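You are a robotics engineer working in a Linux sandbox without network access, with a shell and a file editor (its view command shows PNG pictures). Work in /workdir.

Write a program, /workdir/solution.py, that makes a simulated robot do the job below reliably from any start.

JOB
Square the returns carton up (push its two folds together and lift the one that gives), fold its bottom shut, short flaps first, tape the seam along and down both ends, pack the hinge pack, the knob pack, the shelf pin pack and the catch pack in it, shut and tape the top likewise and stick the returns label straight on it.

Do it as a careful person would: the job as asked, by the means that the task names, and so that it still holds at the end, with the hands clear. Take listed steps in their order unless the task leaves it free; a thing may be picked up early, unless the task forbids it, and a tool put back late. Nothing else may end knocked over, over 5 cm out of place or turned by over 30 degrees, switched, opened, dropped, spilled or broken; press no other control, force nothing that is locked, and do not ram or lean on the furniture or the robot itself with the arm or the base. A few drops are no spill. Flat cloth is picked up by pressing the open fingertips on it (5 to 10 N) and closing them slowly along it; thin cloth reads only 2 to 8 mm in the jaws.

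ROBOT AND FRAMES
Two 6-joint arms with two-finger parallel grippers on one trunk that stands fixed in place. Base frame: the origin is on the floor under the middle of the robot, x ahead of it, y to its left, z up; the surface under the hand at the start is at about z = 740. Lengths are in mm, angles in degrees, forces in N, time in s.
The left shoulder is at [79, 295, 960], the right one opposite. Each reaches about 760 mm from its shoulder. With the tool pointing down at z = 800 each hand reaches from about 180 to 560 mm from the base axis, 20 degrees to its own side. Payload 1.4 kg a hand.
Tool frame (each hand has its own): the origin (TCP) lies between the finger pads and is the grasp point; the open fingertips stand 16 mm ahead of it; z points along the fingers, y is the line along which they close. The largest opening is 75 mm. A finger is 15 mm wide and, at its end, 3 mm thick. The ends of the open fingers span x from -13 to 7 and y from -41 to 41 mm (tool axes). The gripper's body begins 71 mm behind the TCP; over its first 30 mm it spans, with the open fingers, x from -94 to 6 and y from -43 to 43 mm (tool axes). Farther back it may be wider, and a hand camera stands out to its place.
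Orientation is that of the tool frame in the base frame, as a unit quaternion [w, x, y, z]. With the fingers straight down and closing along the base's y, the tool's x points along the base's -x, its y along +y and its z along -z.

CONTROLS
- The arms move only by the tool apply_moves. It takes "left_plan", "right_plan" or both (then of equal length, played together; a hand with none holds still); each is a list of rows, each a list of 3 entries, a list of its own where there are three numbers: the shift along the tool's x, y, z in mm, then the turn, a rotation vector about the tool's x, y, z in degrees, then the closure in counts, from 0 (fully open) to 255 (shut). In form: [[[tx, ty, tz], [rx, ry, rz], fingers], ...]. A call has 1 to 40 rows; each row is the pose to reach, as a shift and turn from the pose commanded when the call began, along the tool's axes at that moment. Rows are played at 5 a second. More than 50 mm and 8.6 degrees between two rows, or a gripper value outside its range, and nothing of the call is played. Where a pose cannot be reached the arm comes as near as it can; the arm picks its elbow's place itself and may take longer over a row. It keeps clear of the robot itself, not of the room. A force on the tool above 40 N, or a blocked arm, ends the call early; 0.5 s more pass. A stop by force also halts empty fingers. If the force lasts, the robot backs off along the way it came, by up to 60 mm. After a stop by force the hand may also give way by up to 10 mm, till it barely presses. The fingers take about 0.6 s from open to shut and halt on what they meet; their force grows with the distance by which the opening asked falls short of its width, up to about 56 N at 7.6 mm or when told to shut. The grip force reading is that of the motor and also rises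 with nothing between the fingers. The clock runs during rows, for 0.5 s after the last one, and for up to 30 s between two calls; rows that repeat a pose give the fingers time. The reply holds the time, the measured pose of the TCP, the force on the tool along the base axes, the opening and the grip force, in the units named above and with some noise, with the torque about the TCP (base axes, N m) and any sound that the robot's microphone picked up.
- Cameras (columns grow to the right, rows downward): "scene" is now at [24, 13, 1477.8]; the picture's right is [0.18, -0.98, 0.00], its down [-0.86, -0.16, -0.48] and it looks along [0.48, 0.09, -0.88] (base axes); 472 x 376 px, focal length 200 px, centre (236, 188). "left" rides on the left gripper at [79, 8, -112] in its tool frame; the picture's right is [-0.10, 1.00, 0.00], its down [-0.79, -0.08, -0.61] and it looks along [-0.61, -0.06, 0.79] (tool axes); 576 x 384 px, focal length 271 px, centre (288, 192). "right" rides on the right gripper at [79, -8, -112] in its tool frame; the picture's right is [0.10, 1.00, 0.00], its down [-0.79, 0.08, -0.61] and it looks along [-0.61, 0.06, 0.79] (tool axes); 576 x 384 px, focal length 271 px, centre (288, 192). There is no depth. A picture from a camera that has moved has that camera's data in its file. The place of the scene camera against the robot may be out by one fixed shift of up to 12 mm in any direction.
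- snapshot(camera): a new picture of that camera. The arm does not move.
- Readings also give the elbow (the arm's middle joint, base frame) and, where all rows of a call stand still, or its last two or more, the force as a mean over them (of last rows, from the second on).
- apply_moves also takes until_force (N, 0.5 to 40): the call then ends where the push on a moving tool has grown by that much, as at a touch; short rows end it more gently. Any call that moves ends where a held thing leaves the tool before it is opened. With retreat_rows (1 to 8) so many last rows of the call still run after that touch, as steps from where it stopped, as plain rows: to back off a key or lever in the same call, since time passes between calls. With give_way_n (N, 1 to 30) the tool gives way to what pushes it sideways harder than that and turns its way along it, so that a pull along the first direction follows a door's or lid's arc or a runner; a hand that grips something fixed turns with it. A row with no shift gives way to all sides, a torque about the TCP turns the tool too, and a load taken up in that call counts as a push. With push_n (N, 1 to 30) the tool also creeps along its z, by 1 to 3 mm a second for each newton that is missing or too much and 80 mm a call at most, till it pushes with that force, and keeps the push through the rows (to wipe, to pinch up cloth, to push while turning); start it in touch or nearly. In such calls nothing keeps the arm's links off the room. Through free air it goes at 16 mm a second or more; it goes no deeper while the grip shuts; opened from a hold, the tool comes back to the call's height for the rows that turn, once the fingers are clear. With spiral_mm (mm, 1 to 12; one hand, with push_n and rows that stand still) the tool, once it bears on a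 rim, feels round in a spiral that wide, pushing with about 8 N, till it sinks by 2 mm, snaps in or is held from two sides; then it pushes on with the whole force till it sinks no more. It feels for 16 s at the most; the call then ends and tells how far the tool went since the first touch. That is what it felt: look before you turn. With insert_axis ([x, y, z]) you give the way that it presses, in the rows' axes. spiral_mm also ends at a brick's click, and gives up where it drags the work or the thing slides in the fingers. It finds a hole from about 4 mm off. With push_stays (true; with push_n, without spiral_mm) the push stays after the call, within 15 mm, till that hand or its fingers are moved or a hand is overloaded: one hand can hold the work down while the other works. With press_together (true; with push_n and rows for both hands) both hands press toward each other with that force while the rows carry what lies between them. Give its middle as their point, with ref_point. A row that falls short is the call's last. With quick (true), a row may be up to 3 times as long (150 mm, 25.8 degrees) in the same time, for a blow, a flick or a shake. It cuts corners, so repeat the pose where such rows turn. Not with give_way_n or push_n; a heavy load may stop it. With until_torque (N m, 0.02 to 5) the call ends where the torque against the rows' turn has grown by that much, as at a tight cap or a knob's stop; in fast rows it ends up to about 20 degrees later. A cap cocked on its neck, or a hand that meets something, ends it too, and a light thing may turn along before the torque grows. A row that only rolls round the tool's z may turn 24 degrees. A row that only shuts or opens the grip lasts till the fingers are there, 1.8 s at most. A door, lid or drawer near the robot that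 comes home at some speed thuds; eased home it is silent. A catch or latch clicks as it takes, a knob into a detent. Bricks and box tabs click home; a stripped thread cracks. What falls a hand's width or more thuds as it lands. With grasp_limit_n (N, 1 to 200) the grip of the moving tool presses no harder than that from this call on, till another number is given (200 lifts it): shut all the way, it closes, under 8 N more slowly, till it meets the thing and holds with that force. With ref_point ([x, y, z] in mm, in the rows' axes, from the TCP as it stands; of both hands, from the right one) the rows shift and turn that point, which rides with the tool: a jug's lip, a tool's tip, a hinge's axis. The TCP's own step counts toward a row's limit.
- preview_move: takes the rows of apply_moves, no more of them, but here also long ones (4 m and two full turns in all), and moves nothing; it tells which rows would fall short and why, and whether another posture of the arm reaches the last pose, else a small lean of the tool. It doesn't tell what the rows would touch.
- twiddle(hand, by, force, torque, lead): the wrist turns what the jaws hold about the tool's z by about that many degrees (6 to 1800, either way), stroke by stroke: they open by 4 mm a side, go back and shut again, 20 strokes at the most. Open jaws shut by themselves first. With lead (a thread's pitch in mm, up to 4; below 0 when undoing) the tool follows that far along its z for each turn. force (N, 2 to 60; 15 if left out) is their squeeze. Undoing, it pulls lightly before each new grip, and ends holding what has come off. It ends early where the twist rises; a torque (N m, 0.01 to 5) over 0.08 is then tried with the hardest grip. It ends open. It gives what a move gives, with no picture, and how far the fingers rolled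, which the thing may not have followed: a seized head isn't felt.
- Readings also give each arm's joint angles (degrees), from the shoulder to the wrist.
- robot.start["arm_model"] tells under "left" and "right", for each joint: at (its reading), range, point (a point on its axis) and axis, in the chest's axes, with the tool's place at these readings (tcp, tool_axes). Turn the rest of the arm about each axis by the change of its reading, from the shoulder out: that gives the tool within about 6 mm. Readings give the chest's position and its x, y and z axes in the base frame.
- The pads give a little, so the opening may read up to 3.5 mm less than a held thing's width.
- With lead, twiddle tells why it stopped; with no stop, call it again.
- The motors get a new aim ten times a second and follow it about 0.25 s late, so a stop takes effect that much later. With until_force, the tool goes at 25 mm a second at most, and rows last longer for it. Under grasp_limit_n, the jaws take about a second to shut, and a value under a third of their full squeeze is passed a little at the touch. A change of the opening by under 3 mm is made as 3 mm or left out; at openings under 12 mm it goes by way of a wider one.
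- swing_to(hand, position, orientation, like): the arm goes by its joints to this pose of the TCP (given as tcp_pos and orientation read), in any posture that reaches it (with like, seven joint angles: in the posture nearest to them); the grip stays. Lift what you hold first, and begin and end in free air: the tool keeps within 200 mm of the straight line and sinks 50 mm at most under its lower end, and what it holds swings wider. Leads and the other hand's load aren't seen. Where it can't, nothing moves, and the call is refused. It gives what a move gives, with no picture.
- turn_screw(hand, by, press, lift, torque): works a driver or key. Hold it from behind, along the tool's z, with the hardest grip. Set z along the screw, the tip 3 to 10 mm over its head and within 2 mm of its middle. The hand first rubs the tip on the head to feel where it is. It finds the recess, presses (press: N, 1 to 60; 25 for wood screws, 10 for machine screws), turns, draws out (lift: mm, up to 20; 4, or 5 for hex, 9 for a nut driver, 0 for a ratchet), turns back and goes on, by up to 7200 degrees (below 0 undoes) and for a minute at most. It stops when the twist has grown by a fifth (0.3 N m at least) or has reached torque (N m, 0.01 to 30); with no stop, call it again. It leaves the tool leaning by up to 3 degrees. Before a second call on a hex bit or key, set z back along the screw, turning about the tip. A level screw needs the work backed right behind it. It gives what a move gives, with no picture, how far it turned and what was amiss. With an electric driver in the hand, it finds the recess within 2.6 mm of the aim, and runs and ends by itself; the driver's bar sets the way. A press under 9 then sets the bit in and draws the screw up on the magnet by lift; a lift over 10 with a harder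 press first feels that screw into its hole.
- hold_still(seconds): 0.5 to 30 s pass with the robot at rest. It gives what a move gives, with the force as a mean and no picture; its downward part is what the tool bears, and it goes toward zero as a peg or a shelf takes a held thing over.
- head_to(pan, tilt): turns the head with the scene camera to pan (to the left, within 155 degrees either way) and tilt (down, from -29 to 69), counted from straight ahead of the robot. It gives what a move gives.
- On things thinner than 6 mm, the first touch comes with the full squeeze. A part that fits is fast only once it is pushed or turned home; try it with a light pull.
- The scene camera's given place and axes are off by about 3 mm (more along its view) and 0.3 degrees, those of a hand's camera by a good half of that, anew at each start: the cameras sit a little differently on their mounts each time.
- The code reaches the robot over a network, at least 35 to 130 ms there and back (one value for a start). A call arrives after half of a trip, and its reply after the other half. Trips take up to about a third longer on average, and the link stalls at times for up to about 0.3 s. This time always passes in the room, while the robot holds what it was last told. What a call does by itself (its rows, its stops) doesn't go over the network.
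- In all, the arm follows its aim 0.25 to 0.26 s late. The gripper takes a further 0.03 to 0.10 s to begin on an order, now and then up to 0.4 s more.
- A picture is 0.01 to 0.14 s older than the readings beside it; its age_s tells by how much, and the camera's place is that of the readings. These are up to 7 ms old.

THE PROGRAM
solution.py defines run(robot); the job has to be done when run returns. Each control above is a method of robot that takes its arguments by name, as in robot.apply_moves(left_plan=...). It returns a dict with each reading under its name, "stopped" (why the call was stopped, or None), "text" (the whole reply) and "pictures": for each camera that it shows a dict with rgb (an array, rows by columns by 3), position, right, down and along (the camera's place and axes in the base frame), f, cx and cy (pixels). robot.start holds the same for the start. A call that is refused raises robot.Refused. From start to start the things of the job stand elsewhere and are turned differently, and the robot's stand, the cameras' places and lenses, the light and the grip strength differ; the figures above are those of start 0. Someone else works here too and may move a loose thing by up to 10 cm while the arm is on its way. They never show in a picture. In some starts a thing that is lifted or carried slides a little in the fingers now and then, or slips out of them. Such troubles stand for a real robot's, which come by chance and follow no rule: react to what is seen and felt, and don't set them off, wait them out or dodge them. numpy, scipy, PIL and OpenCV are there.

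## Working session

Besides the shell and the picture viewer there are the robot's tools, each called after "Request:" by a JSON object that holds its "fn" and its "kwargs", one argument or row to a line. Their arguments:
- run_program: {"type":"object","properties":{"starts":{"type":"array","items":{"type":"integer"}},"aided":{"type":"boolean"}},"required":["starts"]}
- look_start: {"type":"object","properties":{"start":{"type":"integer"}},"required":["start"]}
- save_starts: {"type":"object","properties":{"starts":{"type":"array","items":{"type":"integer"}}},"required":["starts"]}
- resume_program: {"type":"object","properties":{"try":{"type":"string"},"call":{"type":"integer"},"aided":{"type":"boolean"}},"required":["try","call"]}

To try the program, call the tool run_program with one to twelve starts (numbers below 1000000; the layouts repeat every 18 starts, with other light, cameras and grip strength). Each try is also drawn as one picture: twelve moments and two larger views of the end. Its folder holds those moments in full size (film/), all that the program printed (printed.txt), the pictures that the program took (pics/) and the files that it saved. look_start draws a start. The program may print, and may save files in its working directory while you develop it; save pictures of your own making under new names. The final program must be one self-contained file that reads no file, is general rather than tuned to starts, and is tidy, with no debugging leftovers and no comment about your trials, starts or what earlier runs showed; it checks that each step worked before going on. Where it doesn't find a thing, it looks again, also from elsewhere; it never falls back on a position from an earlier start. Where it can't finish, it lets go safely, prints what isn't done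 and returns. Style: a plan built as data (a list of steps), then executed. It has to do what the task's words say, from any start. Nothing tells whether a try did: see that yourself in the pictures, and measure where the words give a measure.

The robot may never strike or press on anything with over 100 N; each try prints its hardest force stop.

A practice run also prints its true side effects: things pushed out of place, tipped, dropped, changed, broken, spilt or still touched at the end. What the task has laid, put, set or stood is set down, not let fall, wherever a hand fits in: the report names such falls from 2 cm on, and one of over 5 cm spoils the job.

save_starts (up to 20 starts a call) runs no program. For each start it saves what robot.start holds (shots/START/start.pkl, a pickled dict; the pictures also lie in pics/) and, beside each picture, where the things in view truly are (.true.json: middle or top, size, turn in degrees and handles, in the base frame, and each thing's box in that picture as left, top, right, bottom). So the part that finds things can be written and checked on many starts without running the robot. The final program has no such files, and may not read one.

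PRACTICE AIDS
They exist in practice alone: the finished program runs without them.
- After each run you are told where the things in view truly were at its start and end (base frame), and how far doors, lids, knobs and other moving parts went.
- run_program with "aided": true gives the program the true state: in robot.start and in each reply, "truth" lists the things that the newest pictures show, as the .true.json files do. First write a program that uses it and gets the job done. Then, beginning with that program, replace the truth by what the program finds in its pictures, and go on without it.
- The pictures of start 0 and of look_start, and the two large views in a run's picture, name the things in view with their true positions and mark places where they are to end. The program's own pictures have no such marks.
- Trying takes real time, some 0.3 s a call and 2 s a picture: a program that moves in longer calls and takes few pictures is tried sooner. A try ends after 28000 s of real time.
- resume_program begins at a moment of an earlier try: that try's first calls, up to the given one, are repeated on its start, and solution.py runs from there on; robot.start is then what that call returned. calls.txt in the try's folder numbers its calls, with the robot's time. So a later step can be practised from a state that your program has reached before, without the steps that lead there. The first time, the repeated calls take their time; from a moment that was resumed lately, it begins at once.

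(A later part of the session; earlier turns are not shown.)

```bash
cd /workdir; cat src/g_fit.py src/d_things.py; cat dev/dg.py | head -150
```

```text
from f_see import *


# ---------------------------------------------------------------- fitting shapes to pictures

@functools.cache
def prism(half, sides):
    """A block's faces (normals, distances), and points on its edges with the edges' directions and faces."""
    turns = np.arange(sides) * 360 / sides
    normals = np.vstack([rot(Z, turns) @ X, Z, -Z])
    corners = rot(Z, turns + 180 / sides) @ X / cosd(180 / sides) * half
    up = Z * half[2]
    edges = [(corners[k] - up, corners[k] + up, k, (k + 1) % sides) for k in range(sides)]
    edges += [(corners[k - 1] + end * up, corners[k] + end * up, k, face)
              for k in range(sides) for end, face in ((1, sides), (-1, sides + 1))]
    marks = [(a + (b - a) * (k + 0.5) / count, unit(b - a), faces) for a, b, *faces in edges
             for count in [round(norm(b - a) / 9)] for k in range(count)]
    reach = (np.vstack([corners + up, corners - up]) @ normals.T).max(axis=0)
    return normals, reach, *map(np.array, zip(*marks))


def hidden(points, eye, block):
    """Whether the block lies between the eye and each point."""
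    normals, reach = prism(tuple(block.half), block.sides)[:2]
    back = block.pose.inv()
    start, end = normals @ (back @ eye) - reach + 0.4, (back @ points) @ normals.T - reach + 0.4
    cut = start / (start - end + 1e-9)
    return np.where(start > end, cut, 0).max(axis=1) < np.where(start > end, 1, np.minimum(cut, 1)).min(axis=1)


def unscreened(points, picture, screens):
    """Which points the picture shows with none of the blocks before them."""
    return picture.shows(picture.project(points)) & ~np.any([hidden(points, picture.pose.p, block) for block in screens], axis=0)


def outline(blocks, picture, screens=()):
    """Points on the blocks' edges that the picture can show, the edges' directions, and each point's block."""
    found = []
    for k, block in enumerate(blocks):
        normals, reach, points, ways, faces = prism(tuple(block.half), block.sides)
        facing = (normals @ (block.pose.inv() @ picture.pose.p) > reach)[faces]
        sharp = (normals[faces[:, 0]] * normals[faces[:, 1]]).sum(axis=1) < 0.5
        keep = (facing.sum(axis=1) == 1) | facing.all(axis=1) & sharp
        found.append((block.pose @ points[keep], ways[keep] @ block.pose.R.T, np.full(keep.sum(), k)))
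    points, ways, owners = map(np.concatenate, zip(*found))
    keep = (points - picture.pose.p) @ picture.pose.R[:, 2] > 30
    for block in [*blocks, *screens]:
        keep[keep] = ~hidden(points[keep], picture.pose.p, block)
    points, ways = points[keep], ways[keep]
    along = picture.project(points + ways) - picture.project(points)
    return points, unit(along[:, ::-1] * (1, -1) + 1e-9), owners[keep]


def layers(across):
    """Which of a picture's edge images holds the edges that are square to each direction."""
    return np.round(heading(across) * DIRECTIONS / 180).astype(int) % DIRECTIONS


def search(blocks, picture, shifts, screens):
    """How much better than chance the picture shows the blocks' edges after each of the shifts along y and x."""
    points, across, _ = outline(blocks, picture, screens)
    every = slice(None, None, 1 + len(points) // 150)
    lens = np.array([picture.f * X, picture.f * Y, Z]) + np.outer((*picture.centre, 0), Z)
    step, total = shifts[1] - shifts[0], np.zeros((len(shifts),) * 2, np.float32)
    for point, layer in zip(points[every], layers(across[every])):
        mapping = lens @ picture.pose.R.T @ np.column_stack([X * step, Y * step, point + shifts[0] * (X + Y) - picture.pose.p])
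        total += cv2.warpPerspective(picture.wide_edges[layer], mapping, total.shape, flags=cv2.WARP_INVERSE_MAP)
    return total / (127 * (len(points[every]) + 10))


def refine(shape, spread, pictures, screens=(), widths=(5, 3, 1.5)):
    """Finds the numbers x, which are zero to within spread, with which the blocks shape(x) lie on the pictures' edges.

    Returns them, the share of the edges that is seen where it should be, and how well each number is fixed."""
    spread = np.array(spread, float)
    x, offsets = 0 * spread, np.linspace(-3, 3, 37)
    for width in widths:
        blocks = shape(x)
        moves = [[b.pose @ a.pose.inv() for a, b in zip(blocks, shape(x + 0.1 * step))] for step in np.eye(len(x))]
        moves = Pose([[move.p for move in row] for row in moves], [[move.R for move in row] for row in moves])
        slopes, strengths = [], []
        for picture in pictures:
            picture = picture.coarse(blocks[0].pose.p, width / 2)
            points, across, owners = outline(blocks, picture, screens)
            pixels = picture.project(points)
            size = np.hypot(0.6, width * picture.f / norm(points - picture.pose.p))[:, None]
            probes = pixels[:, None] + across[:, None] * (size * offsets)[..., None]
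            shown = picture.shows(probes)
            strength = picture.read(picture.edges, probes + np.outer(layers(across), (0, len(picture.rgb)))[:, None])
            slope = ((picture.project(moves[:, owners] @ points) - pixels) * across).sum(axis=-1).T / 0.1
            slopes.append((slope / size)[shown[:, 12:25].all(axis=1)])
            strengths.append(((strength / 255) ** 2 * shown * size)[shown[:, 12:25].all(axis=1)])
        slopes, strengths = np.vstack(slopes), np.vstack(strengths)
        change = 0 * x
        for _ in range(12):
            votes = strengths * np.exp(-0.5 * (offsets - (slopes @ change)[:, None]) ** 2)
            votes /= votes.sum(axis=1, keepdims=True) + 1
            firmness = 0.3 * slopes.T * votes.sum(axis=1) @ slopes + np.diag(spread ** -2.0)
            change = np.linalg.solve(firmness, 0.3 * slopes.T @ votes @ offsets - x / spread ** 2)
        x = x + change
    return x, votes.sum() / (len(votes) + 5), np.sqrt(np.diag(np.linalg.inv(firmness)))


def support(block, pictures, screens):
    """How much better than chance the pictures show the block's edges."""
    total, count = 0.0, 30
    for picture in pictures:
        picture = picture.coarse(block.pose.p, 3)
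        points, across, _ = outline([block], picture, screens)
        pixels = picture.project(points)
        columns, rows = np.round(pixels[picture.shows(pixels)]).astype(int).T
        total += picture.wide_edges[layers(across[picture.shows(pixels)]), rows, columns].sum()
        count += len(rows)
    return total / (127 * count)


def likeness(picture, points, colour):
    """How nearly the picture shows the colour at each point, and which points it shows."""
    found, shown = picture.colours(points)
    return np.exp(-(((found - colour) / (0.7, 0.16, 0.16)) ** 2).sum(axis=-1)) * shown, shown


def peaks(score, count):
    """The rows and columns of the highest summits."""
    summits = np.where(score == ndimage.maximum_filter(score, 11), score, -np.inf)
    return np.unravel_index(np.argsort(-summits, axis=None)[:count], score.shape)


def spots_of(thing, pictures, table, others, count):
    """The places on the table, clear of the other blocks, that show most of the thing's colour."""
    places = MAP[::4, ::4] + Z * ((thing.pose @ thing.mark)[2] - TABLE)
    found, shown = np.sum([likeness(picture, places, thing.colour) for picture in pictures], axis=0)
    free = (clearance(dots(places)[..., None, :], others) > 10) & (table.gaps(dots(MAP[::4, ::4])) < 1)
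    score = cv2.GaussianBlur(found / (shown + 0.5) * free, (0, 0), min(12, norm(thing.parts[0].half) / 16)) * free
    return places[peaks(score, count)]


def best_views(thing, pictures, count):
    points = np.vstack([block.balls(50)[:, :3] for block in thing.looks()])
    return sorted(pictures, key=lambda p: -p.shows(p.project(points)).mean() ** 2 * np.sqrt(
        p.f / max(300, norm(p.pose.p - thing.pose.p))))[:count]


def fit(thing, pictures, screens):
    """The thing moved onto the edges near it, and how surely the pictures show it there."""
    x, share, _ = refine(lambda x: thing.changed(x).looks(), thing.spread, pictures, screens)
    thing = thing.changed(x)
    balls = np.vstack([block.balls(12 if thing.colour else 30) for block in thing.looks()])
    seen = [balls[unscreened(balls[:, :3], picture, screens), :3] for picture in pictures]
    share *= min(1, 4 * max(map(len, seen)) / len(balls))
    share *= 0.75 if np.mean(clearance(balls[:, None], screens) < -6) > 0.03 else 1
    if thing.colour:
        found = sum(likeness(picture, points, thing.colour)[0].sum() for picture, points in zip(pictures, seen))
        share *= min(1, 0.3 + found / (sum(map(len, seen)) + 1) / 0.04)
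    yellowness = np.concatenate([picture.colours(points)[0][:, 2] for picture, points in zip(pictures, seen) if len(points)] + [[0]])
    return thing, share * (0.6 if np.median(yellowness) < thing.pallor else 1)


def likeliest(options):
    """Of fits (thing, share), the first one unless another is clearly better."""
    best = max(options, key=lambda option: option[1])
    return best if best[1] > options[0][1] + 0.04 else options[0]


def hunt(thing, pictures, screens, spot, reach, views=3):
    """Looks for the thing with its mark within reach of the spot."""
    size = max(norm(block.pose.p - thing.pose @ thing.mark) + norm(block.half) for block in thing.looks())
    step, turn = 3.0 if size < 150 else 5.0, thing.turn
    shifts, mark, options = np.arange(-reach, reach + 1, step), vec(*spot[:2], (thing.pose @ thing.mark)[2]), []
    chosen = [picture.coarse(mark, step) for picture in
              best_views(thing.at(placed(thing.mark, mark, thing.pose.R)), pictures, views)]
    for angle in np.linspace(-turn, turn, 1 + 2 * math.ceil(math.radians(turn) * size / (2.5 * step))):
        twin = thing.at(placed(thing.mark, mark, rot(Z, angle) @ thing.pose.R))
        score = sum(search(twin.looks(), picture, shifts, screens) for picture in chosen)
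        options += [(score[row, column], twin.at(twin.pose + (shifts[column], shifts[row], 0)))
                    for row, column in zip(*peaks(score, 3))]
    tried = []
    for _, twin in sorted(options, key=lambda option: -option[0]):
        if len(tried) < 4 and all(max(twin.pose.distance(other.pose)) > 15 for other in tried):
            tried.append(twin)
    return max((fit(twin, best_views(twin, pictures, 2 * views), screens) for twin in tried), key=lambda option: option[1])
from c_rig import *


# ---------------------------------------------------------------- the things of the job

TABLE = 740.0
TRUNK = [Block(Pose((30, 0, 885)), (240, 810, 30)), Block(Pose((15, 5, 1200)), (40, 40, 640)),
         Block(Pose((30, 0, 785)), (260, 880, 170))]
WIDE_TRUNK = Block(TRUNK[0].pose, 2 * TRUNK[0].half + 30)


def box(middle, size, sides=4):
    return Block(Pose(middle), size, sides)


class Thing:
    """Something on the table. In its own frame, the blocks parts cover it, and the edges of the blocks shown are
    those that pictures show. It has its colour about its point mark, and on the whole no less yellowness than pallor.
    Its looks may be turned by up to turn, and a share sure of its edges has to be seen."""
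    parts = shown = colour = None
    mark, turn, weight, balance = np.zeros(3), 180, 0.0, np.zeros(3)
    spread, sure, pallor, misses = (8, 8, 6), 0.68, -np.inf, 0

    def __init__(self, name, pose):
        self.name, self.pose = name, pose

    def at(self, pose):
        twin = copy.copy(self)
        twin.pose = pose
        return twin

    def changed(self, x):
        return self.at(self.pose.turned(Z, x[2], self.pose.p) + (x[0], x[1], 0))

    def variants(self):
        """The ways in which it may lie after a fall."""
        return [self]

    def blocks(self):
        return [block.at(self.pose) for block in self.parts]

    def looks(self):
        return [block.at(self.pose) for block in self.shown] if self.shown else self.blocks()

    def balls(self, spacing=25.0):
        return np.vstack([block.balls(spacing) for block in self.blocks()])


class Table(Thing):
    """The table, and the wall along its left edge."""
    parts = [box((0, 0, -50), (900, 2000, 100)), box((0, 720, 300), (1400, 100, 1200))]
    shown, turn, sure = [box((0, 0, -12), (700, 1300, 24))], 3, 0.5


class Leaflet(Thing):
    shown = [Block(Pose((0, -20, 2), rot(X, -30)), (420, 3, 300))]
    parts = shown + [box((0, 30, 0), (420, 60, 130))]
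    colour, turn = (0.28, -0.19, -0.23), 45


class Feeder(Thing):
    LABEL = box((0, -26.5, 38), (76, 114, 0.4))
    shown = [box((0, 3.5, -0.5), (119, 107, 73)), LABEL]
    parts = [shown[0], box((0, -67, 0), (92, 40, 78))]
    colour = (-0.47, -0.25, -0.32)


class Pack(Thing):
    turn, squeeze = 90, 22

    def __init__(self, name, size, colour):
        super().__init__(name, Pose(Z * (TABLE + size[2] / 2)))
        self.size, self.width, self.colour, self.parts = vec(*size), size[1], colour, [box((0, 0, 0), size)]

    def variants(self):
        length, width, height = sorted(self.size, reverse=True)
        packs = [Pack(self.name, size, self.colour)
                 for size in ((length, width, height), (length, height, width), (width, height, length))]
        return [pack.at(level(*self.pose.p[:2], pack.pose.p[2], self.pose.yaw)) for pack in packs]


class Label(Thing):
    """Its origin is where it is held. As an obstacle it is as thick as its free end may droop."""
    parts, shown, width = [box((0, 43, -25), (76, 114, 50))], [box((0, 43, 0), (76, 114, 0.4))], 0
    colour, mark, sure = (0.4, -0.21, -0.26), vec(0, 43, 0), 0.5


class Gun(Thing):
    """x runs from the handle to the roller, and z is up while the gun lies on its side plate."""
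    ROLLER = vec(141, -50.5, 0)
    weight, balance, width, squeeze = 5.0, vec(10, -5, 0), 22, 200
    parts = [box((-90, -18.5, 0), (129, 22, 34)), box((36, 9, 0), (109, 72, 58)), box((36, 9, 0), (72, 109, 58)),
             box((108, -22, 0), (36, 50, 58)), box((141, -45, 0), (24, 35, 58))]
    shown = [box((36.5, 9, 1.3), (107, 107, 47.5), 24), box((36.5, 9, 25.3), (72, 72, 0.4), 18),
             box((140.5, -51, 1.5), (24, 24, 51), 10), Block(Pose((-93.5, -18.5, 0), rot(Y, 90)), (33, 22, 121), 8)]
    colour, mark = (-0.1, 0.55, -0.21), vec(36, 9, 25)

    def variants(self):
        return [self.at(level(*self.pose.p[:2], TABLE + 29, self.pose.yaw) @ Pose(R=rot(X, roll))) for roll in (0, 180)]


class Carton(Thing):
    """x runs along the seam, z toward the upper end; the origin is midway between the walls.

    lean is the angle by which it is out of square, with the wall at +y shifted toward +x.
    angles holds how far each flap (end, kind, side) is folded in; taped tells whether the upper ones are fixed."""
    FLAP, SPAN = 81.0, (150, 216)
    SHORT, LONG = 0, 1
    sure, pallor, taped = 0.56, -0.06, False

    def __init__(self, name):
        super().__init__(name, Pose(Z * (TABLE + 6.5), rot(X, 90)))
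        self.lean, self.guesses = 88.0, []
        self.angles = {key: 0.0 for key in itertools.product((1, -1), (self.SHORT, self.LONG), (1, -1))}

    @property
    def stands(self):
        return self.pose.R[2, 2] > 0.9

    @property
    def spread(self):
        return (8, 8, 5, 2, 12, 5, 5, 5, 5)[:3 if self.lean > 83 else 9 if self.stands else 5]

    def at(self, pose):
        twin = super().at(pose)
        twin.angles = dict(self.angles)
        return twin

    def changed(self, x):
        """After x, y and the turn may come changes of the height, the lean and the upper flaps' angles."""
        twin, (rise, lean, *flaps) = super().changed(x), np.r_[x[3:], np.zeros(9 - len(x))]
        twin.lean += lean
        lying, u = abs(self.pose.R[2, 1]), self.pose.R[:, 0]
        twin.pose += Z * rise + lying * 80 * (Z * (cosd(twin.lean) - cosd(self.lean)) + u * (sind(twin.lean) - sind(self.lean)))
        for key, angle in zip(self.angles, [] if self.taped else flaps):
            twin.angles[key] += angle
        return twin

    def variants(self):
        return [self, *self.guesses]

    def sheared(self, lean, fixed=-1):
        """The lying carton with another lean, and its lower wall (-1) or its upper wall (1) over the same spot."""
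        twin = self.changed(vec(0, 0, 0, 0, lean - self.lean))
        return twin.at(twin.pose + (fixed + 1) * (self.pose.p - twin.pose.p) * (1, 1, 0))

    def folded(self, kind):
        """The lesser angle of a pair of flaps of the upper end."""
        return min(self.angles[1, kind, side] for side in (1, -1))

    def wall(self, kind, side):
        """A wall's frame: the origin is in its middle, x is the carton's z, z its outward normal."""
        slanted = rot(Z, -self.lean)
        out = side * (slanted @ X, Y)[kind]
        middle = side * (110 * X, slanted @ Y * 80)[kind] + 2 * out
        return self.pose @ Pose(middle, np.column_stack([Z, np.cross(out, Z), out]))

    def flap(self, end, kind, side, angle=None):
        """A flap's frame: the origin is mid-hinge, x runs out along it, z is its outward normal."""
        angle = self.angles[end, kind, side] if angle is None else angle
        return self.wall(kind, side) @ Pose(X * end * (49, 53)[kind], rot(Z, 90 - 90 * end) @ rot(Y, angle))

    def leaf(self, key, angle=None):
        return Block(self.flap(*key, angle) @ Pose(X * self.FLAP / 2), (self.FLAP, self.SPAN[key[1]], 4))

    def fold(self, kind, angle, end=1):
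        self.angles.update({(end, kind, side): angle for side in (1, -1)})

    def flip(self):
        """Counts the other end as the upper one."""
        self.pose, self.taped = self.pose @ Pose(R=rot(X, 180)), False
        self.angles = {(end, kind, side): self.angles[-end, kind, side * (1 - 2 * kind)] for end, kind, side in self.angles}

    def blocks(self, *without):
        walls = [Block(self.wall(kind, side), ((98, 164, 4), (106, 224, 4))[kind])
                 for kind in (self.SHORT, self.LONG) for side in (1, -1)]
        return walls + [self.leaf(key) for key in self.angles if key not in without]
# debugging layer over the tidy sources
import sys,pickle,os,time,glob,builtins,zlib
sys.path.insert(0,'/workdir/src')
import importlib
for _m in sorted(glob.glob('/workdir/src/?_*.py')): _last=importlib.import_module(os.path.basename(_m)[:-3]); globals().update({k:v for k,v in vars(_last).items() if not k.startswith('__')})
DRY=os.environ.get('DRY')
def log(*a,**k):
    with open('log.txt','a') as f: builtins.print(*a,file=f)
if not DRY: print=_last.print=log
np.set_printoptions(precision=1,suppress=True,linewidth=220)
cv2.setNumThreads(1)
I=lambda v:' '.join('%.0f'%x for x in v)
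TRUE={'carton':'returns carton','tape gun':'red tape gun','leaflet':'carton leaflet'}
TB={0:(540,-148),1:(495,-248),2:(537,-197),3:(539,-254),4:(632,-204),5:(547,-153),6:(634,-202),7:(543,-250),8:(588,-95),9:(536,-202),10:(502,-100),11:(546,-99),12:(536,-101),13:(547,-101),14:(583,-96),15:(584,-201),16:(540,-253),17:(546,-205)}
class Spy:
    def __init__(s,robot):
        s.r=robot; s.start=robot.start; s.Refused=robot.Refused; s.n=0; s.truth={}; s.fresh={}; s.note(robot.start,0)
    def note(s,r,snap):
        if not snap: s.fresh={}
        if r.get('truth') is not None and (snap or not s.truth): s.fresh.update({t['name']:t for t in r['truth']}); s.truth.update(s.fresh)
    def __getattr__(s,name):
        def f(**kw):
            r=getattr(s.r,name)(**kw)
            if name!='preview_move': s.n+=1
            if name=='snapshot' and 'heard' in r.get('text',''): print('    (between calls)',[l for l in r['text'].split('\n') if 'heard' in l])
            s.note(r,name=='snapshot'); return r
        return f
def slim(p):
    q=copy.copy(p); q.hand=None
    for k in('edges','wide_edges','halved'): vars(q).pop(k,None)
    return q
def true_carton(T,old,gauge):
    """the carton by the truth, in the convention nearest to the old one"""
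    W={k.split()[2]:t for k,t in T.items() if k.endswith('wall')}; out=[]
    for k,t in W.items():
        c,z=vec(*t['centre']),unit(vec(*t['axis'])); e=unit(vec(*t['pivot'])-c); a=180-t['now'] if k=='back' else t['now']
        if k=='back': u=e; d=rot(z,a)@u; n=np.cross(z,u); m=c-80*d-2*n
        else: d=e if k=='left' else -e; u=rot(z,-a)@d; sg=1 if k=='left' else -1; m=c+sg*110*u+sg*2*np.cross(d,z)
        out.append((m,u,z,d))
    if not out: return None
    m,x,z,d=np.mean(out,axis=0); x0,z0=x,z
    z=z*np.sign(z@old.pose.R[:,2]+1e-6); x=x*np.sign(x@old.pose.R[:,0]+1e-6)
    P=Pose(m,axes(z,np.cross(z,x))); c=old.at(gauge@P); d=d*np.sign(d@P.R[:,1]); c.lean=atan2d(d@P.R[:,0],d@P.R[:,1])
    for k,t in T.items():
        if k.endswith('flap'):
            w=k.split(); end=(1 if w[3]=='bottom' else -1)*int(np.sign(z@z0)); kind=int(w[2] in('front','back'))
            side=(1 if w[2] in('right','back') else -1)*int(np.sign(np.cross(z0,x0)@P.R[:,1]) if kind else np.sign(x0@x))
            c.angles[end,kind,side]=t['now']
    return c
def why(hand,st,q):
    tool=np.vstack([hand.tool(st.gap,touching=True),st.load]); b=hand.arm.outline(q,tool); o=[(k.gaps(b).min(),'B'+I(k.pose.p)+'/'+I(2*k.half),b[k.gaps(b).argmin()],k.gaps(b).argmin()) for k in st.blocks]
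    if st.others is not None:
        d=norm(b[:,None,:3]-st.others[:,:3])-b[:,None,3]-st.others[:,3]; i,j=np.unravel_index(d.argmin(),d.shape); o.append((d.min(),'other '+I(st.others[j]),b[i],i))
    m=min(o,key=lambda t:t[0]); return f'{m[0]:.0f} {m[1]} ball {m[3]}/{len(b)} {I(m[2])}'
WHY=os.environ.get('WHY','@')
class D(Worker):
    verbose=False; mem={}; gauge=Pose(); watching=False; cheat=True; looks_=0
    def __init__(s,robot):
        super().__init__(Spy(robot)); s.t0=time.time()
    SKIP=('play','split','robot','reading','t0','mem','verbose','watching','cheat')
    def keep(s):
        if DRY: return
        s.mem[s.robot.n]=zlib.compress(pickle.dumps((s.robot.truth,{k:v for k,v in s.__dict__.items() if k not in s.SKIP})))
        with open('states.pk','ab') as f: pickle.dump((s.robot.n,s.mem[s.robot.n]),f)
    def mark(s,n):
        if DRY: return print('=',n,end=' ') if n not in('slide','stand_up','shift 55','park_gun') else print('=',n,I(s.carton.pose.p if n!='park_gun' else s.gun.pose.p),I([(s.carton if n!='park_gun' else s.gun).pose.yaw]),end=' ')
        s.keep(); print(f'== {n} at call {s.robot.n}, clock {s.reading["clock"]:.0f}, real {time.time()-s.t0:.0f}, cpu {time.process_time():.0f}')
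    def act(s,*a):
        n=s.robot.n; super().act(*a)
        if s.robot.n>n or DRY: s.mark(' '.join(map(str,a)))
    def drag(s,pack):
        a=pack.pose.p; super().drag(pack); print('  DRAG',pack.name,I(a),'->',I(pack.pose.p))
    def trip(s):
        if s.tripping: s.tripping=False; raise Failure('trip')
    def recover(s):
        if DRY: raise Failure('dry')
        super().recover(); s.mark('recovered')
    def carry_out(s,words,actions):
        print(f'STEP {[p[0] for p in PLAN+[(words,0)]].index(words)} {words} {s.robot.n}') if not DRY else 0; return super().carry_out(words,actions)
    def look_at_flaps(s):
        if DRY: return
        b=dict(s.carton.angles); super().look_at_flaps()
        if max(abs(b[k]-s.carton.angles[k]) for k in b)>13: print('   flaps',I(list(b.values())[:4]),'->',I(list(s.carton.angles.values())[:4]))
    def resume(s,run,call):
        with open(glob.glob(f'/workdir/runs/{run}*/states.pk')[0],'rb') as f:
            while f.peek(1):
                k,v=pickle.load(f)
                if k<=call: s.mem[k]=v
        if not DRY:
            with open('states.pk','wb') as f:
                for kv in s.mem.items(): pickle.dump(kv,f)
        T,rest=pickle.loads(zlib.decompress(s.mem[max(s.mem)])); s.robot.n=call; s.robot.truth=T; s.__dict__.update(rest)
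        for h in s.hands:
            if DRY: s.robot.r.set(h)
            else: h.update(s.reading)
        return s
    split=0
    def play(s,rows,options):
        n=len(next(iter(rows.values())))
        if s.split and n>s.split and len(rows)==2:
            for k in range(0,n,s.split): s.play({h:w[k:k+s.split] for h,w in rows.items()},options)
            return
        for hand,ws in rows.items():
            m=min([hand.arm.inverse(w.pose)[1] for w in ws]+[99])
            if m<2: print('  !! room',hand.name,round(m,1))
        try: super().play(rows,options)
        except Failure:
            for hand in rows: s.show(hand)
            print('    STOP',s.robot.n,(s.reading['stopped'] or str([l for l in s.reading['text'].split('\n') if 'reach' in l]))[:300]); s.keep(); raise
        if s.verbose:
            for hand in rows: s.show(hand)
        known=('clock','left_','right_','chest','head pan','left joints','right joints','stopped','stops so far')
        ex=[l for l in s.reading['text'].split('\n') if l and not l.startswith(known)]
        if ex: print('    TEXT',s.robot.n,ex)
        s.keep()
    def anchor(s,hand):
        e=lambda:I(hand.nominal.forward(hand.q).p-hand.sent.p); a=e(); super().anchor(hand); print('    anchor',hand.name,a,'->',e(),hand.adrift)
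    def plan(s,hand,stages,what,**o):
        for n,_ in enumerate(ever_closer(stages)):
            poses,cost=choose(hand,stages,**o)
            if cost<1e3: break
        if n: print('  CLOSER',n,what)
        if cost>LOUD:
            r=[hand.arm.inverse(p) for p in poses]
            c=[st.clearance(hand,q[None])[0] for (q,_),st in zip(r,stages)]
            print(f'  plan {hand.name[0]} {what}: cost {cost:.0f} room {I([x[1] for x in r])} clear {I(c)}')
            if WHY in what: [print('\n      ',why(hand,st,q),'tool',I(p.p),I(p.R[:,2]*10)) for (q,_),st,p in zip(r,stages,poses)]
        if cost>=1e3: raise NoRoom(f"the {hand.name} hand has no room to {what}")
        return poses
    def plan_grip(s,stages,what,hands=None):
        for n,_ in enumerate(ever_closer(stages)):
            cost,hand=min(((rate(hand,stages),hand) for hand in hands or s.hands),key=lambda o:o[0].min()); i=cost.argmin()
            if cost[i]<1e3: break
        if n: print('  CLOSER',n,what)
        if cost[i]>LOUD:
            al=[((st.poses+sh)[i],st) for st in stages for sh in st.shifts]
            r=[hand.arm.inverse(p) for p,st in al]
            c=[st.clearance(hand,q[None])[0] for (q,_),(_,st) in zip(r,al)]
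            print(f'  grip {hand.name[0]} {what}: cost {cost[i]:.0f} room {I([x[1] for x in r])} clear {I(c)}')
            if WHY in what: [print('      ',why(hand,st,q),'tool',I(p.p),I(p.R[:,2]*10)) for (q,_),(p,st) in zip(r,al)]
        if cost[i]>=1e3: raise NoRoom(f"no hand has room to {what}")
        return hand,[st.poses[i] for st in stages]
    def travel(s,hand,pose,*a,**k):
        try: super().travel(hand,pose,*a,**k)
        except Failure as e:
            if 'no free way' in str(e):
                for nm,p in(('from',hand.aim.pose),('to',pose)):
                    q,room=hand.arm.inverse(p); b=hand.arm.outline(q,hand.tool(a[0] if a and not hand.thing else None))
                    c={t.name[:6]:int(clearance(b,t.blocks())) for t in s.things if t is not hand.thing}; c['trunk']=int(clearance(b,TRUNK)); c['other']=int(clearance(b,[],s.other(hand).outline()))
                    print('   NOWAY',nm,I(p.p),'room %.0f'%room,{k:v for k,v in c.items() if v<15})
```

```bash
cd /workdir; cat src/e_plan.py src/c_rig.py; sed -n 150,260p dev/dg.py
```

```text
from d_things import *


# ---------------------------------------------------------------- planning

FAR, LINK_MARGIN = 40.0, 10.0


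def attitudes():
    """Tool orientations all over the lower hemisphere and a little beyond."""
    ways = [(lean, swing, roll) for lean in range(0, 101, 10)
            for swing in np.linspace(0, 360, max(1, round(30 * sind(lean))), endpoint=False)
            for roll in range(0, 360, 15)]
    lean, swing, roll = np.array(ways).T
    return rot(Z, swing) @ rot(Y, -lean) @ rot(Z, roll - swing) @ DOWN


ATTITUDES = attitudes()


def clearance(balls, blocks, others=None):
    """The least gap, up to FAR, between each set of balls and the blocks or other balls."""
    flat = balls.reshape(-1, 4)
    gaps = np.full(len(flat), FAR)
    *places, radii = flat.T.copy()
    low, high = places - (radii + FAR), places + (radii + FAR)

    def near(a, b):
        close = (high[2] > a[2]) & (low[2] < b[2])
        for k in (0, 1):
            close &= (high[k] > a[k]) & (low[k] < b[k])
        return np.flatnonzero(close)

    for block in blocks:
        reach = np.abs(block.pose.R) @ block.half
        some = near(block.pose.p - reach, block.pose.p + reach)
        if len(some):
            gaps[some] = np.minimum(gaps[some], block.gaps(flat[some]))
    sizes = np.digitize(others[:, 3], (3, 12, 20, 40, 52, 60, 65, 70)) if others is not None else ()
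    for part in [others[sizes == size] for size in set(sizes)]:
        part[:, 3] += LINK_MARGIN * (part[:, 3] > 40)
        some = near((part[:, :3] - part[:, 3:]).min(axis=0), (part[:, :3] + part[:, 3:]).max(axis=0))
        distance, nearest = spatial.cKDTree(part[:, :3]).query(flat[some, :3], distance_upper_bound=100 + part[:, 3].max())
        gaps[some] = np.minimum(gaps[some], distance - part[nearest % len(part), 3] - flat[some, 3])
    return gaps.reshape(balls.shape[:-1]).min(axis=-1)


def strain(room, gap):
    """The cost of a posture that is short of joint room or of clearance."""
    return np.maximum(0, 18 - room) ** 2 / 8 + np.maximum(0, 16 - gap) ** 2 / 4 + 1e3 * ((room < 3) | (gap < 2))


class Stage:
    """Tool poses that would all do at one moment, with a cost for each and what is in the way then.

    The hand must also have room when it is moved by each of the shifts, and with a load that it has yet to take.
    It may come nearer by leeway where what is in the way gives."""

    def __init__(self, poses, cost, blocks, gap=0.0, others=None, shifts=(), load=np.zeros((0, 4)), leeway=0):
        self.poses, self.cost, self.blocks, self.gap, self.others = poses[:], cost, blocks, gap, others
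        self.shifts, self.load, self.leeway = [np.zeros(3), *shifts], load, leeway

    def clearance(self, hand, q):
        tool = np.vstack([hand.tool(self.gap, touching=True), self.load])
        return self.leeway + np.concatenate([clearance(hand.arm.outline(q[k:k + 300], tool), self.blocks, self.others)
                                             for k in range(0, len(q), 300)])


def choose(hand, stages, keep=250, smooth=1.0):
    """The best pose of each stage, such that the arm moves little between them, and the worst cost."""
    layers = []
    for stage in stages:
        q, room = map(np.array, zip(*[hand.arm.inverse(stage.poses + shift) for shift in stage.shifts]))
        cost = stage.cost + strain(room.min(axis=0), FAR)
        best = np.argsort(cost)[:keep * 3]
        cost = cost[best] + strain(90, np.min([stage.clearance(hand, shifted[best]) for shifted in q], axis=0))
        order = np.argsort(cost)[:keep]
        layers.append((best[order], q[0, best[order]], cost[order]))
    total, back = layers[0][2], []
    for (_, before, _), (_, q, cost) in zip(layers, layers[1:]):
        sums = total + smooth * ((q[:, None] - before) ** 2).sum(-1) / 100
        back.append(sums.argmin(axis=1))
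        total = cost + sums.min(axis=1)
    picks = [total.argmin()]
    for links in reversed(back):
        picks.insert(0, links[picks[0]])
    return ([stage.poses[layer[0][k]] for stage, layer, k in zip(stages, layers, picks)],
            max(layer[2][k] for layer, k in zip(layers, picks)))


def rate(hand, stages, keep=2000):
    """For stages whose poses go together by their index, as with a grip that is kept: the cost of each index."""
    postures = [[hand.arm.inverse(stage.poses + shift) for shift in stage.shifts] for stage in stages]
    rooms = [np.min([room for _, room in shifted], axis=0) for shifted in postures]
    cost = sum(stage.cost for stage in stages) + strain(np.min(rooms, axis=0), FAR)
    best, gaps = np.argsort(cost)[:np.clip((cost < 1e3).sum(), 1, keep)], np.zeros(len(cost))
    gaps[best] = np.min([stage.clearance(hand, q[best]) for stage, shifted in zip(stages, postures) for q, _ in shifted], axis=0)
    return cost + strain(90, gaps)


def ever_closer(stages):
    """Tries for a plan: first with the full margins round the arm, then with less of them."""
    for extra in (0, 4, 4):
        for stage in stages:
            stage.leeway += extra
        yield


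def route(hand, goal, tool, blocks, others):
    """Postures that lead from the hand's aim to the goal posture, clear of everything; None if none is found."""
    arm = hand.arm
    start = arm.inverse(hand.aim.pose)[0]
    ends = arm.outline(np.array([start, goal]), tool)
    slack = clearance(ends, blocks, others)
    if slack[1] < -8 or arm.room(goal) < 1:
        return None

    def length(a, b):
        return np.abs((a - b) * (1.5, 1.5, 1.2, 1, 1, 0.8)).max(axis=-1) + 0.1 * norm(a - b)

    def free(q, wanted):
        balls = arm.outline(q, tool)
        moved = norm(balls[:, None, :, :3] - ends[..., :3])[..., :len(tool)].mean(axis=-1)
        need = np.minimum(wanted, (slack - 1 + 0.15 * moved).min(axis=1))
        return clearance(balls, blocks, others) >= need

    def joined(a, b, wanted):
        return free(line(a, b, 3 + int(length(a, b) / 4))[1:-1], wanted).all()

    rng = np.random.default_rng(0)
    for wanted, count in ((25, 150), (25, 500), (12, 500), (4, 500)):
        if joined(start, goal, wanted):
            return [goal]
        vias = start + (goal - start) * rng.uniform(0, 1, (count, 1))
        vias += (rng.normal(size=(count, 6)) * (20, 20, 25, 30, 25, 25) - (0, 18, 5, 0, 0, 0)) * rng.uniform(
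            0.2, 1.3, (count, 1))
        shifted = [arm.inverse(arm.forward(end) + rng.normal(size=(count // 4, 3)) * 90)[0] for end in (start, goal)]
        vias = np.vstack([vias, *shifted])
        vias = vias[arm.room(vias) > 8]
        vias = vias[free(vias, wanted + 10)]
        outward, inward = [], []
        for via in vias[np.argsort(length(start, vias) + length(vias, goal))][:count // 4]:
            first, second = joined(start, via, wanted), joined(via, goal, wanted)
            if first and second:
                return [via, goal]
            outward += [via] * bool(first)
            inward += [via] * bool(second)
        pairs = sorted(itertools.product(outward, inward),
                       key=lambda p: length(start, p[0]) + length(*p) + length(p[1], goal))
        for a, b in pairs[::1 + len(pairs) // 60]:
            if joined(a, b, wanted):
                return [a, b, goal]
    return None


class Bench(Rig):
    """The robot with what it knows of the things before it."""

    def __init__(self, robot):
        super().__init__(robot)
        self.things = []

    def blocks(self, *without):
        without += self.left.thing, self.right.thing
        return TRUNK + [block for thing in self.things if thing not in without for block in thing.blocks()]

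    def plan(self, hand, stages, what, **options):
        for _ in ever_closer(stages):
            poses, cost = choose(hand, stages, **options)
            if cost < 1e3:
                return poses
        raise NoRoom(f"the {hand.name} hand has no room to {what}")

    def plan_grip(self, stages, what, hands=None):
        """The hand and its poses that suit all the stages best."""
        for _ in ever_closer(stages):
            cost, hand = min(((rate(hand, stages), hand) for hand in hands or self.hands), key=lambda option: option[0].min())
            if cost.min() < 1e3:
                return hand, [stage.poses[cost.argmin()] for stage in stages]
        raise NoRoom(f"no hand has room to {what}")

    def travel(self, hand, pose, gap=None, rest=2, without=()):
        """Takes the hand to the pose through free air."""
        gap = hand.aim.gap if gap is None else gap
        tool = hand.tool(hand.gap if hand.thing else gap)
        postures = route(hand, hand.arm.inverse(pose)[0], tool, self.blocks(*without), self.other(hand).outline())
        if postures is None:
            raise Failure(f"no free way for the {hand.name} hand")
        ways, before = [], hand.arm.inverse(hand.aim.pose)[0]
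        for q in postures:
            poses = hand.arm.forward(line(before, q, 60))
            steps = [poses[k].distance(poses[k + 1]) for k in range(59)]
            count = math.ceil(max(np.max(steps, axis=0) * 59 / (40, 8)) + 0.01)
            ways += [Way(hand.arm.forward(posture), gap) for posture in line(before, q, count + 1)[1:]]
            ways += ways[-1:] * (rest if q is postures[-1] else 1)
            before = q
        self.play({hand: ways}, {})
        if hand.adrift:
            self.anchor(hand)
from b_arm import *


# ---------------------------------------------------------------- moving the hands

class Way:
    """A waypoint: tool pose, finger gap, and a force to exert at a point of the tool."""

    def __init__(self, pose=None, gap=None, push=(0, 0, 0), at=(0, 0, 0)):
        self.pose, self.gap = pose, gap
        self.push, self.at = np.array(push, float), np.array(at, float)

    def within(self, frame):
        return Way(frame @ self.pose, self.gap, frame.R @ self.push, self.at)


class Hand:
    """One arm's readings and command, and what it holds. arm is the true one, nominal is what the readings assume."""
    adrift = False

    def __init__(self, name, reading):
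        self.name = name
        self.arm, self.nominal = Arm(name), Arm(name)
        self.arm.base = self.nominal.base.turned(Y, -0.9, vec(0, 0, 960)) - 1.2 * Z
        self.offset = np.zeros(6)
        self.let_go()
        self.update(reading)
        self.sent = self.nominal.forward(self.q)
        self.aim = Way(self.sent, self.gap)
        self.aim.pose = self.pose()

    def hold(self, thing, grip):
        """Notes that the thing rides with the tool, whose pose in the thing's frame is grip."""
        self.thing, self.grip, self.held = thing, grip, thing.at(grip.inv()).balls()
        self.weight, self.weight_at = thing.weight, grip.inv() @ thing.balance

    def let_go(self):
        self.thing, self.held, self.weight, self.weight_at = None, np.zeros((0, 4)), 0.0, np.zeros(3)

    def update(self, reading):
        self.q = np.delete(np.array(reading[self.name + "_joint angles"], float), 2)
        self.gap = reading[self.name + "_finger_gap"]
        self.squeeze = reading[self.name + "_finger_force"]
        self.force = np.array(reading[self.name + "_contact_force"], float)

    def load(self, q, way):
        """The joint torques that it takes to carry the held thing and to push as the waypoint says."""
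        return self.arm.torques(q, way.pose @ (way.at, self.weight_at), (way.push, Z * self.weight)).sum(axis=0)

    def posture(self):
        """The links' true angles."""
        q = self.q + self.offset
        return q + self.arm.sag(q) - Arm.FLEX * self.load(q, self.aim)

    def pose(self):
        return self.arm.forward(self.posture())

    def tool(self, gap=None, touching=False):
        """Balls round the tool and its load. For work by touch, the fingertips may come closer."""
        balls = self.arm.tool_outline(self.gap if gap is None else gap)
        if touching:
            balls[:, 3] -= np.maximum(0, 16 - 0.3 * (TIP[2] - balls[:, 2]))
        return np.vstack([balls, self.held])

    def outline(self, pose=None, gap=None):
        q = self.posture() if pose is None else self.arm.inverse(pose)[0]
        return self.arm.outline(q, self.tool(gap))

    def command(self, way):
        """The pose that the motors have to aim at for the waypoint, with the push and the load's sag."""
        q = self.arm.inverse(way.pose)[0]
        aim = q - self.offset - self.arm.sag(q) + (Arm.GIVE + Arm.FLEX) * self.load(q, way)
        return self.nominal.forward(np.clip(aim, Arm.LOW + 0.5, Arm.HIGH - 0.5))


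class Rig:
    """Moves the hands through true poses, allowing for joint offsets and soft joints."""

    def __init__(self, robot):
        self.robot = robot
        self.reading = robot.start
        self.left, self.right = self.hands = [Hand(name, robot.start) for name in HANDS]
        self.lenses = {camera: np.zeros(6) for camera in HANDS + ("scene",)}
        self.tints = {camera: np.zeros(3) for camera in self.lenses}

    def take(self, reading):
        self.reading = reading
        for hand in self.hands:
            hand.update(reading)
            if hand.thing:
                hand.thing.pose = hand.pose() @ hand.grip.inv()
        return reading

    def other(self, hand):
        return self.right if hand is self.left else self.left

    def go(self, hand, *ways, **options):
        self.move({hand: ways}, **options)

    def move(self, paths, step=30.0, turn=7.0, rest=0, **options):
        """Plays one list of waypoints for each hand given, all equally long."""
        last = {hand: hand.aim for hand in paths}
        rows = {hand: [] for hand in paths}
        for stage in zip(*paths.values()):
            goal, count = {}, 1
            for hand, way in zip(paths, stage):
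                a, way = last[hand], way if isinstance(way, Way) else Way(way)
                at = way.at if way.at.any() or not a.push.any() else a.at
                goal[hand] = b = Way(a.pose if way.pose is None else way.pose,
                                     a.gap if way.gap is None else way.gap, way.push, at)
                shift, angle = a.pose.distance(b.pose)
                shift = max(shift, norm(a.pose @ at - b.pose @ at)) + 2.5 * norm(b.push - a.push)
                count = max(count, math.ceil(shift / step - 1e-6), math.ceil(angle / turn - 1e-6))
            for hand in paths:
                a, b = last[hand], goal[hand]
                rows[hand] += [Way(a.pose.toward(b.pose, part, b.at), b.gap, a.push + (b.push - a.push) * part, b.at)
                               for part in np.arange(1, count + 1) / count]
            last = goal
        self.play({hand: ways + ways[-1:] * rest for hand, ways in rows.items()}, options)

    def play(self, rows, options):
        queue, before = [], {hand: hand.sent for hand in rows}
        for ways in zip(*rows.values()):
            poses = {hand: hand.command(way) for hand, way in zip(rows, ways)}
            sizes = [before[hand].distance(poses[hand]) for hand in rows]
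            count = max(1, max(math.ceil(max(shift / 48, angle / 8.3)) for shift, angle in sizes))
            queue += [{hand: (before[hand].toward(poses[hand], k / count), way) for hand, way in zip(rows, ways)}
                      for k in range(1, count + 1)]
            before = poses
        while queue:
            count = 1
            while count < min(40, len(queue)) and all(
                    hand.sent.distance(queue[count][hand][0])[1] < 160 for hand in rows):
                count += 1
            part, queue = queue[:count], queue[count:]
            plans = {}
            for hand in rows:
                steps = [(hand.sent.inv() @ row[hand][0], row[hand][1].gap) for row in part]
                plans[hand.name + "_plan"] = [[pose.p.tolist(), rotvec(pose.R).tolist(), 255 * max(0, 1 - gap / 75)]
                                              for pose, gap in steps]
            self.take(self.robot.apply_moves(**plans, **options))
            why = self.reading["stopped"] or "".join(re.findall(".*out of reach.*", self.reading["text"]))
            if why:
                count = int((re.findall(r"row (\d+)", why) or [count])[0])
                self.halted(part[:count], why)
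                if not self.harmless(why):
                    raise Failure("a move was cut short: " + why)
                return self.play({hand: [row[hand][1] for row in part[count:] + queue] for hand in rows}, options)
            for hand in rows:
                hand.sent, hand.aim = part[-1][hand]

    def harmless(self, why):
        """Whether a row has only fallen a little short, or a thing that is said to be lost is still in the jaws."""
        if "left the tool" in why:
            return all(hand.gap > 1.5 and hand.squeeze > 10 for hand in self.hands if f"{hand.name} hand" in why)
        short = re.search(r"short by ([\d.]+) mm and ([\d.]+)", why)
        return not self.reading["stopped"] and short and max(map(float, short.groups())) <= 8

    def halted(self, rows, why):
        """After a stop the command is the measured pose, or lies on the path as far as the tool got."""
        for hand in rows[0]:
            now = hand.nominal.forward(hand.q)
            path = [(hand.sent, hand.aim)] + [row[hand] for row in rows]
            tries = [(a[0].toward(b[0], part), a[1], b[1], part)
                     for a, b in list(zip(path, path[1:]))[-6:] for part in np.linspace(0, 1, 11)]
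            sent, a, b, part = min(tries, key=lambda t: np.dot(t[0].distance(now), (1, 2)))
            hand.sent, hand.aim = sent, Way(a.pose.toward(b.pose, part), b.gap, b.push, b.at)
            if "now the measured" in why or f"{hand.name} hand out of reach" in why:
                hand.sent, hand.aim = now, Way(hand.pose(), b.gap)
            hand.adrift = True

    def anchor(self, hand):
        """Gives the hand's command anew, as a place, since a halt leaves it known only roughly."""
        with contextlib.suppress(self.robot.Refused):
            self.take(self.robot.swing_to(hand=hand.name, position=hand.sent.p.tolist(),
                                          orientation=np.roll(Rotation.from_matrix(hand.sent.R).as_quat(), 1).tolist(),
                                          like=list(self.reading[hand.name + "_joint angles"])))
            hand.adrift = False
                    print('   NOWAY',nm,I(p.p),'room %.0f'%room,{k:v for k,v in c.items() if v<15})
            raise
    def show(s,hand):
        p=hand.pose(); a=hand.aim.pose
        print(f"[{s.robot.n}] {hand.name[0]} p={I(p.p)} e={I(p.p-a.p)}|{I(rotvec(p.R@a.R.T))} F={I(hand.force)} g={hand.gap:.0f}/{hand.squeeze:.0f} q={I(hand.q)}")
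    def snap(s,c,name):
        if not DRY: p=s.picture(c); cv2.imwrite(name+'.png',p.rgb[:,:,::-1]); pickle.dump(slim(p),open(name+'.pkl','wb'))
    def true(s,th,T=None):
        T=s.robot.fresh if T is None else T
        if th.name=='carton': return true_carton(T,th,s.gauge)
        t=T.get(TRUE.get(th.name,th.name))
        if t and 'centre' in t:
            tw=th.at(s.gauge@level(*t['centre'],t['yaw'])); tw.tilt=t.get('tilt')
            if th.turn==90 and tw.pose.R[:,0]@th.pose.R[:,0]<0: tw.pose=tw.pose@Pose(R=rot(Z,180))
            return tw
    def tell(s,th,tr):
        o=f'{th.name[:6]} {I(th.pose.p)} y{th.pose.yaw:.0f}'
        up=lambda c:[c.lean,*list(c.angles.values())[:4]]
        if th.name=='carton': o+=' ['+I(up(th))+']'
        if tr:
            o+=f' ERR {I(th.pose.p-tr.pose.p)}|{I(rotvec(th.pose.R@tr.pose.R.T))}'+(f' tilt{tr.tilt}' if getattr(tr,'tilt',0) else '')
            if th.name=='carton': o+=' ['+I(np.subtract(up(th),up(tr)))+']'
        return o
    def accept(s,thing,found,share,pictures):
        tr=s.true(found) if s.things and hasattr(s,'surveyed') else None
        if hasattr(s,'surveyed'):
            with open(f'look{s.robot.n}.pk','wb') as f: pickle.dump(dict(thing=thing,found=found,true=tr,pictures=[slim(p) for p in pictures[-3:]],screens=s.screens(thing),T=s.robot.fresh),f)
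            print(f'   look {s.robot.n} {"".join(p.camera[0] for p in pictures)} {share:.2f}',s.tell(found,tr),'moved',I(thing.pose.distance(found.pose)))
        if s.cheat and tr and thing.name=='carton':
            if max(found.pose.distance(tr.pose))>5 or abs(found.lean-tr.lean)>5 or share<=thing.sure: print('      (truth used)'); found=tr; share=1
        return super().accept(thing,found,share,pictures)
    def survey(s):
        if DRY:
            T=s.robot.truth; s.carton.turn=60; s.things=[s.table,s.carton,s.leaflet,s.feeder,s.gun,*s.packs.values()]; s.table.pose=level(*TB[s.robot.r.n],740,0)
            for th in s.things[1:]:
                t=T[TRUE.get(th.name,th.name)]; th.pose=level(*t['centre'],t['yaw'])
            s.carton.pose=s.carton.pose@Pose((80,0,4.5),rot(X,90)); s.aside(); return
        super().survey(); s.surveyed=True
        E=[(th.pose.p,tr.pose.p) for th in s.things[3:] for tr in [s.true(th,s.robot.truth)] if tr]
        if E:
            a,b=np.array(E).transpose(1,0,2); w=np.array([1,3,.5,.5,.5,.5])[:len(a)]; ca,cb=w@a/w.sum(),w@b/w.sum(); da,db=(a-ca)[:,:2],(b-cb)[:,:2]
            yaw=atan2d(w@(db[:,0]*da[:,1]-db[:,1]*da[:,0]),w@(da*db).sum(1)); s.gauge=Pose(ca*(1,1,0),rot(Z,yaw))@Pose(-cb*(1,1,0))
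            print('  gauge',I((ca-cb)),'%.1f'%yaw,'errs',' '.join('%.0f'%norm(th.pose.p-tr.pose.p) for th in s.things[1:] for tr in [s.true(th,s.robot.truth)] if tr))
    def look(s,thing): return Pose() if DRY else super().look(thing)
    def bare_of_tape(s):
        if not DRY: return super().bare_of_tape()
        for out,h in ((-X,s.left),(X,s.right)): s.peek(s.carton.pose@(114*out+32*Z),-s.carton.pose.R@(out+.8*Z),(200,250,300),[h])
        return []
    def picture(s,*a): return None if DRY else super().picture(*a)
    def label_at(s,p): return False if DRY else super().label_at(p)
    def inspect_label(s): return DRY or super().inspect_label()
    def follows(s,thing): return True if DRY else super().follows(thing)
    def glance(s,thing): return True if DRY else super().glance(thing)
    def check_grip(s,hand,*a):
        if DRY: return 0,0
        r=super().check_grip(hand,*a); print('      slip',I(r),'gap %.1f/%.0f'%(hand.gap,hand.squeeze)); return r
    def watch(s,tag):
        if DRY: return
        if not s.watching: return print('   ##',tag,'F',I(s.left.force),'|',I(s.right.force)) if str(tag).startswith(('floor','miss','label','follows')) else where(s,tag) if tag=='roll' and s.robot.start.get('truth') else 0
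        s.robot.snapshot(camera='scene'); c=s.true(s.carton)
        print('   ##',s.robot.n,tag,c and s.tell(c,None),c and 'z '+I(c.pose.R[:,2]*100),'F',I(s.left.force),'|',I(s.right.force))
    def pick(s,hand,thing,pose):
        if DRY: s.robot.r.width[hand.name]=thing.width-2
        r=super().pick(hand,thing,pose)
        if DRY: s.robot.r.width[hand.name]=0
        return r
if DRY: _last.ATTEMPTS=1
LOUD=int(os.environ.get('LOUD',30))
def away(g):
    if not DRY: g.snap('scene','end')
    g.robot.head_to(pan=150,tilt=-20)
def steps(g,a=0,b=99):
    plan=PLAN[a:b]
    if getattr(g,'tripping',0): plan[0]=(plan[0][0],[('trip',)]+plan[0][1])
    try: left=g.work(plan)
    except Exception: import traceback; print(traceback.format_exc()[-900:]); left=[('crash',0)]
    print('END',g.robot.n,'%.0f'%g.reading['clock'],'NOT DONE '+left[0][0] if left else 'done')
def where(g,tag=''):
    g.robot.snapshot(camera='scene'); h=g.right; t=g.robot.fresh.get('red tape gun'); c=g.true(g.carton,g.robot.truth) or g.carton
    F=h.pose()@h.grip.inv(); o=''
    if t and t.get('handles'):
        m,hd=g.gauge@vec(*t['centre']),g.gauge@vec(*t['handles'][0]); a,b=unit(F.R@vec(-93,-18.5,0)),unit(hd-m)
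        R=rot(np.cross(a,b)+1e-9,np.degrees(np.arccos(min(1,a@b))))@F.R; G=c.pose.inv()@Pose(m,R); o=f'true {I(G@Gun.ROLLER)} t{atan2d(G.R[2,1],G.R[0,1]):.0f}'
    G=g.carton.pose.inv()@F; A=g.carton.pose.inv()@h.aim.pose@h.grip.inv()
    print('  ',g.robot.n,tag,o,'| fk',I(G@Gun.ROLLER),'t%.0f'%atan2d(G.R[2,1],G.R[0,1]),'| aim',I(A@Gun.ROLLER),'F',I(c.pose.R.T@h.force),'c',I(g.carton.pose.inv()@c.pose.p))
def ends(g,tag,which='L'):
    c=g.carton.pose
    for nm,t,w,h in (("T",(0,0,55),-Z,g.left),("R",(114,0,20),c.R@vec(-1,0,-.8),g.right),("L",(-114,0,20),c.R@vec(1,0,-.8),g.left)):
        if nm in which: p=g.peek(c@t,w,(200,250,300),[h]); cv2.imwrite(tag+nm+".png",p.rgb[:,:,::-1]); pickle.dump((slim(p),g.carton),open(tag+nm+".pkl","wb"))
```

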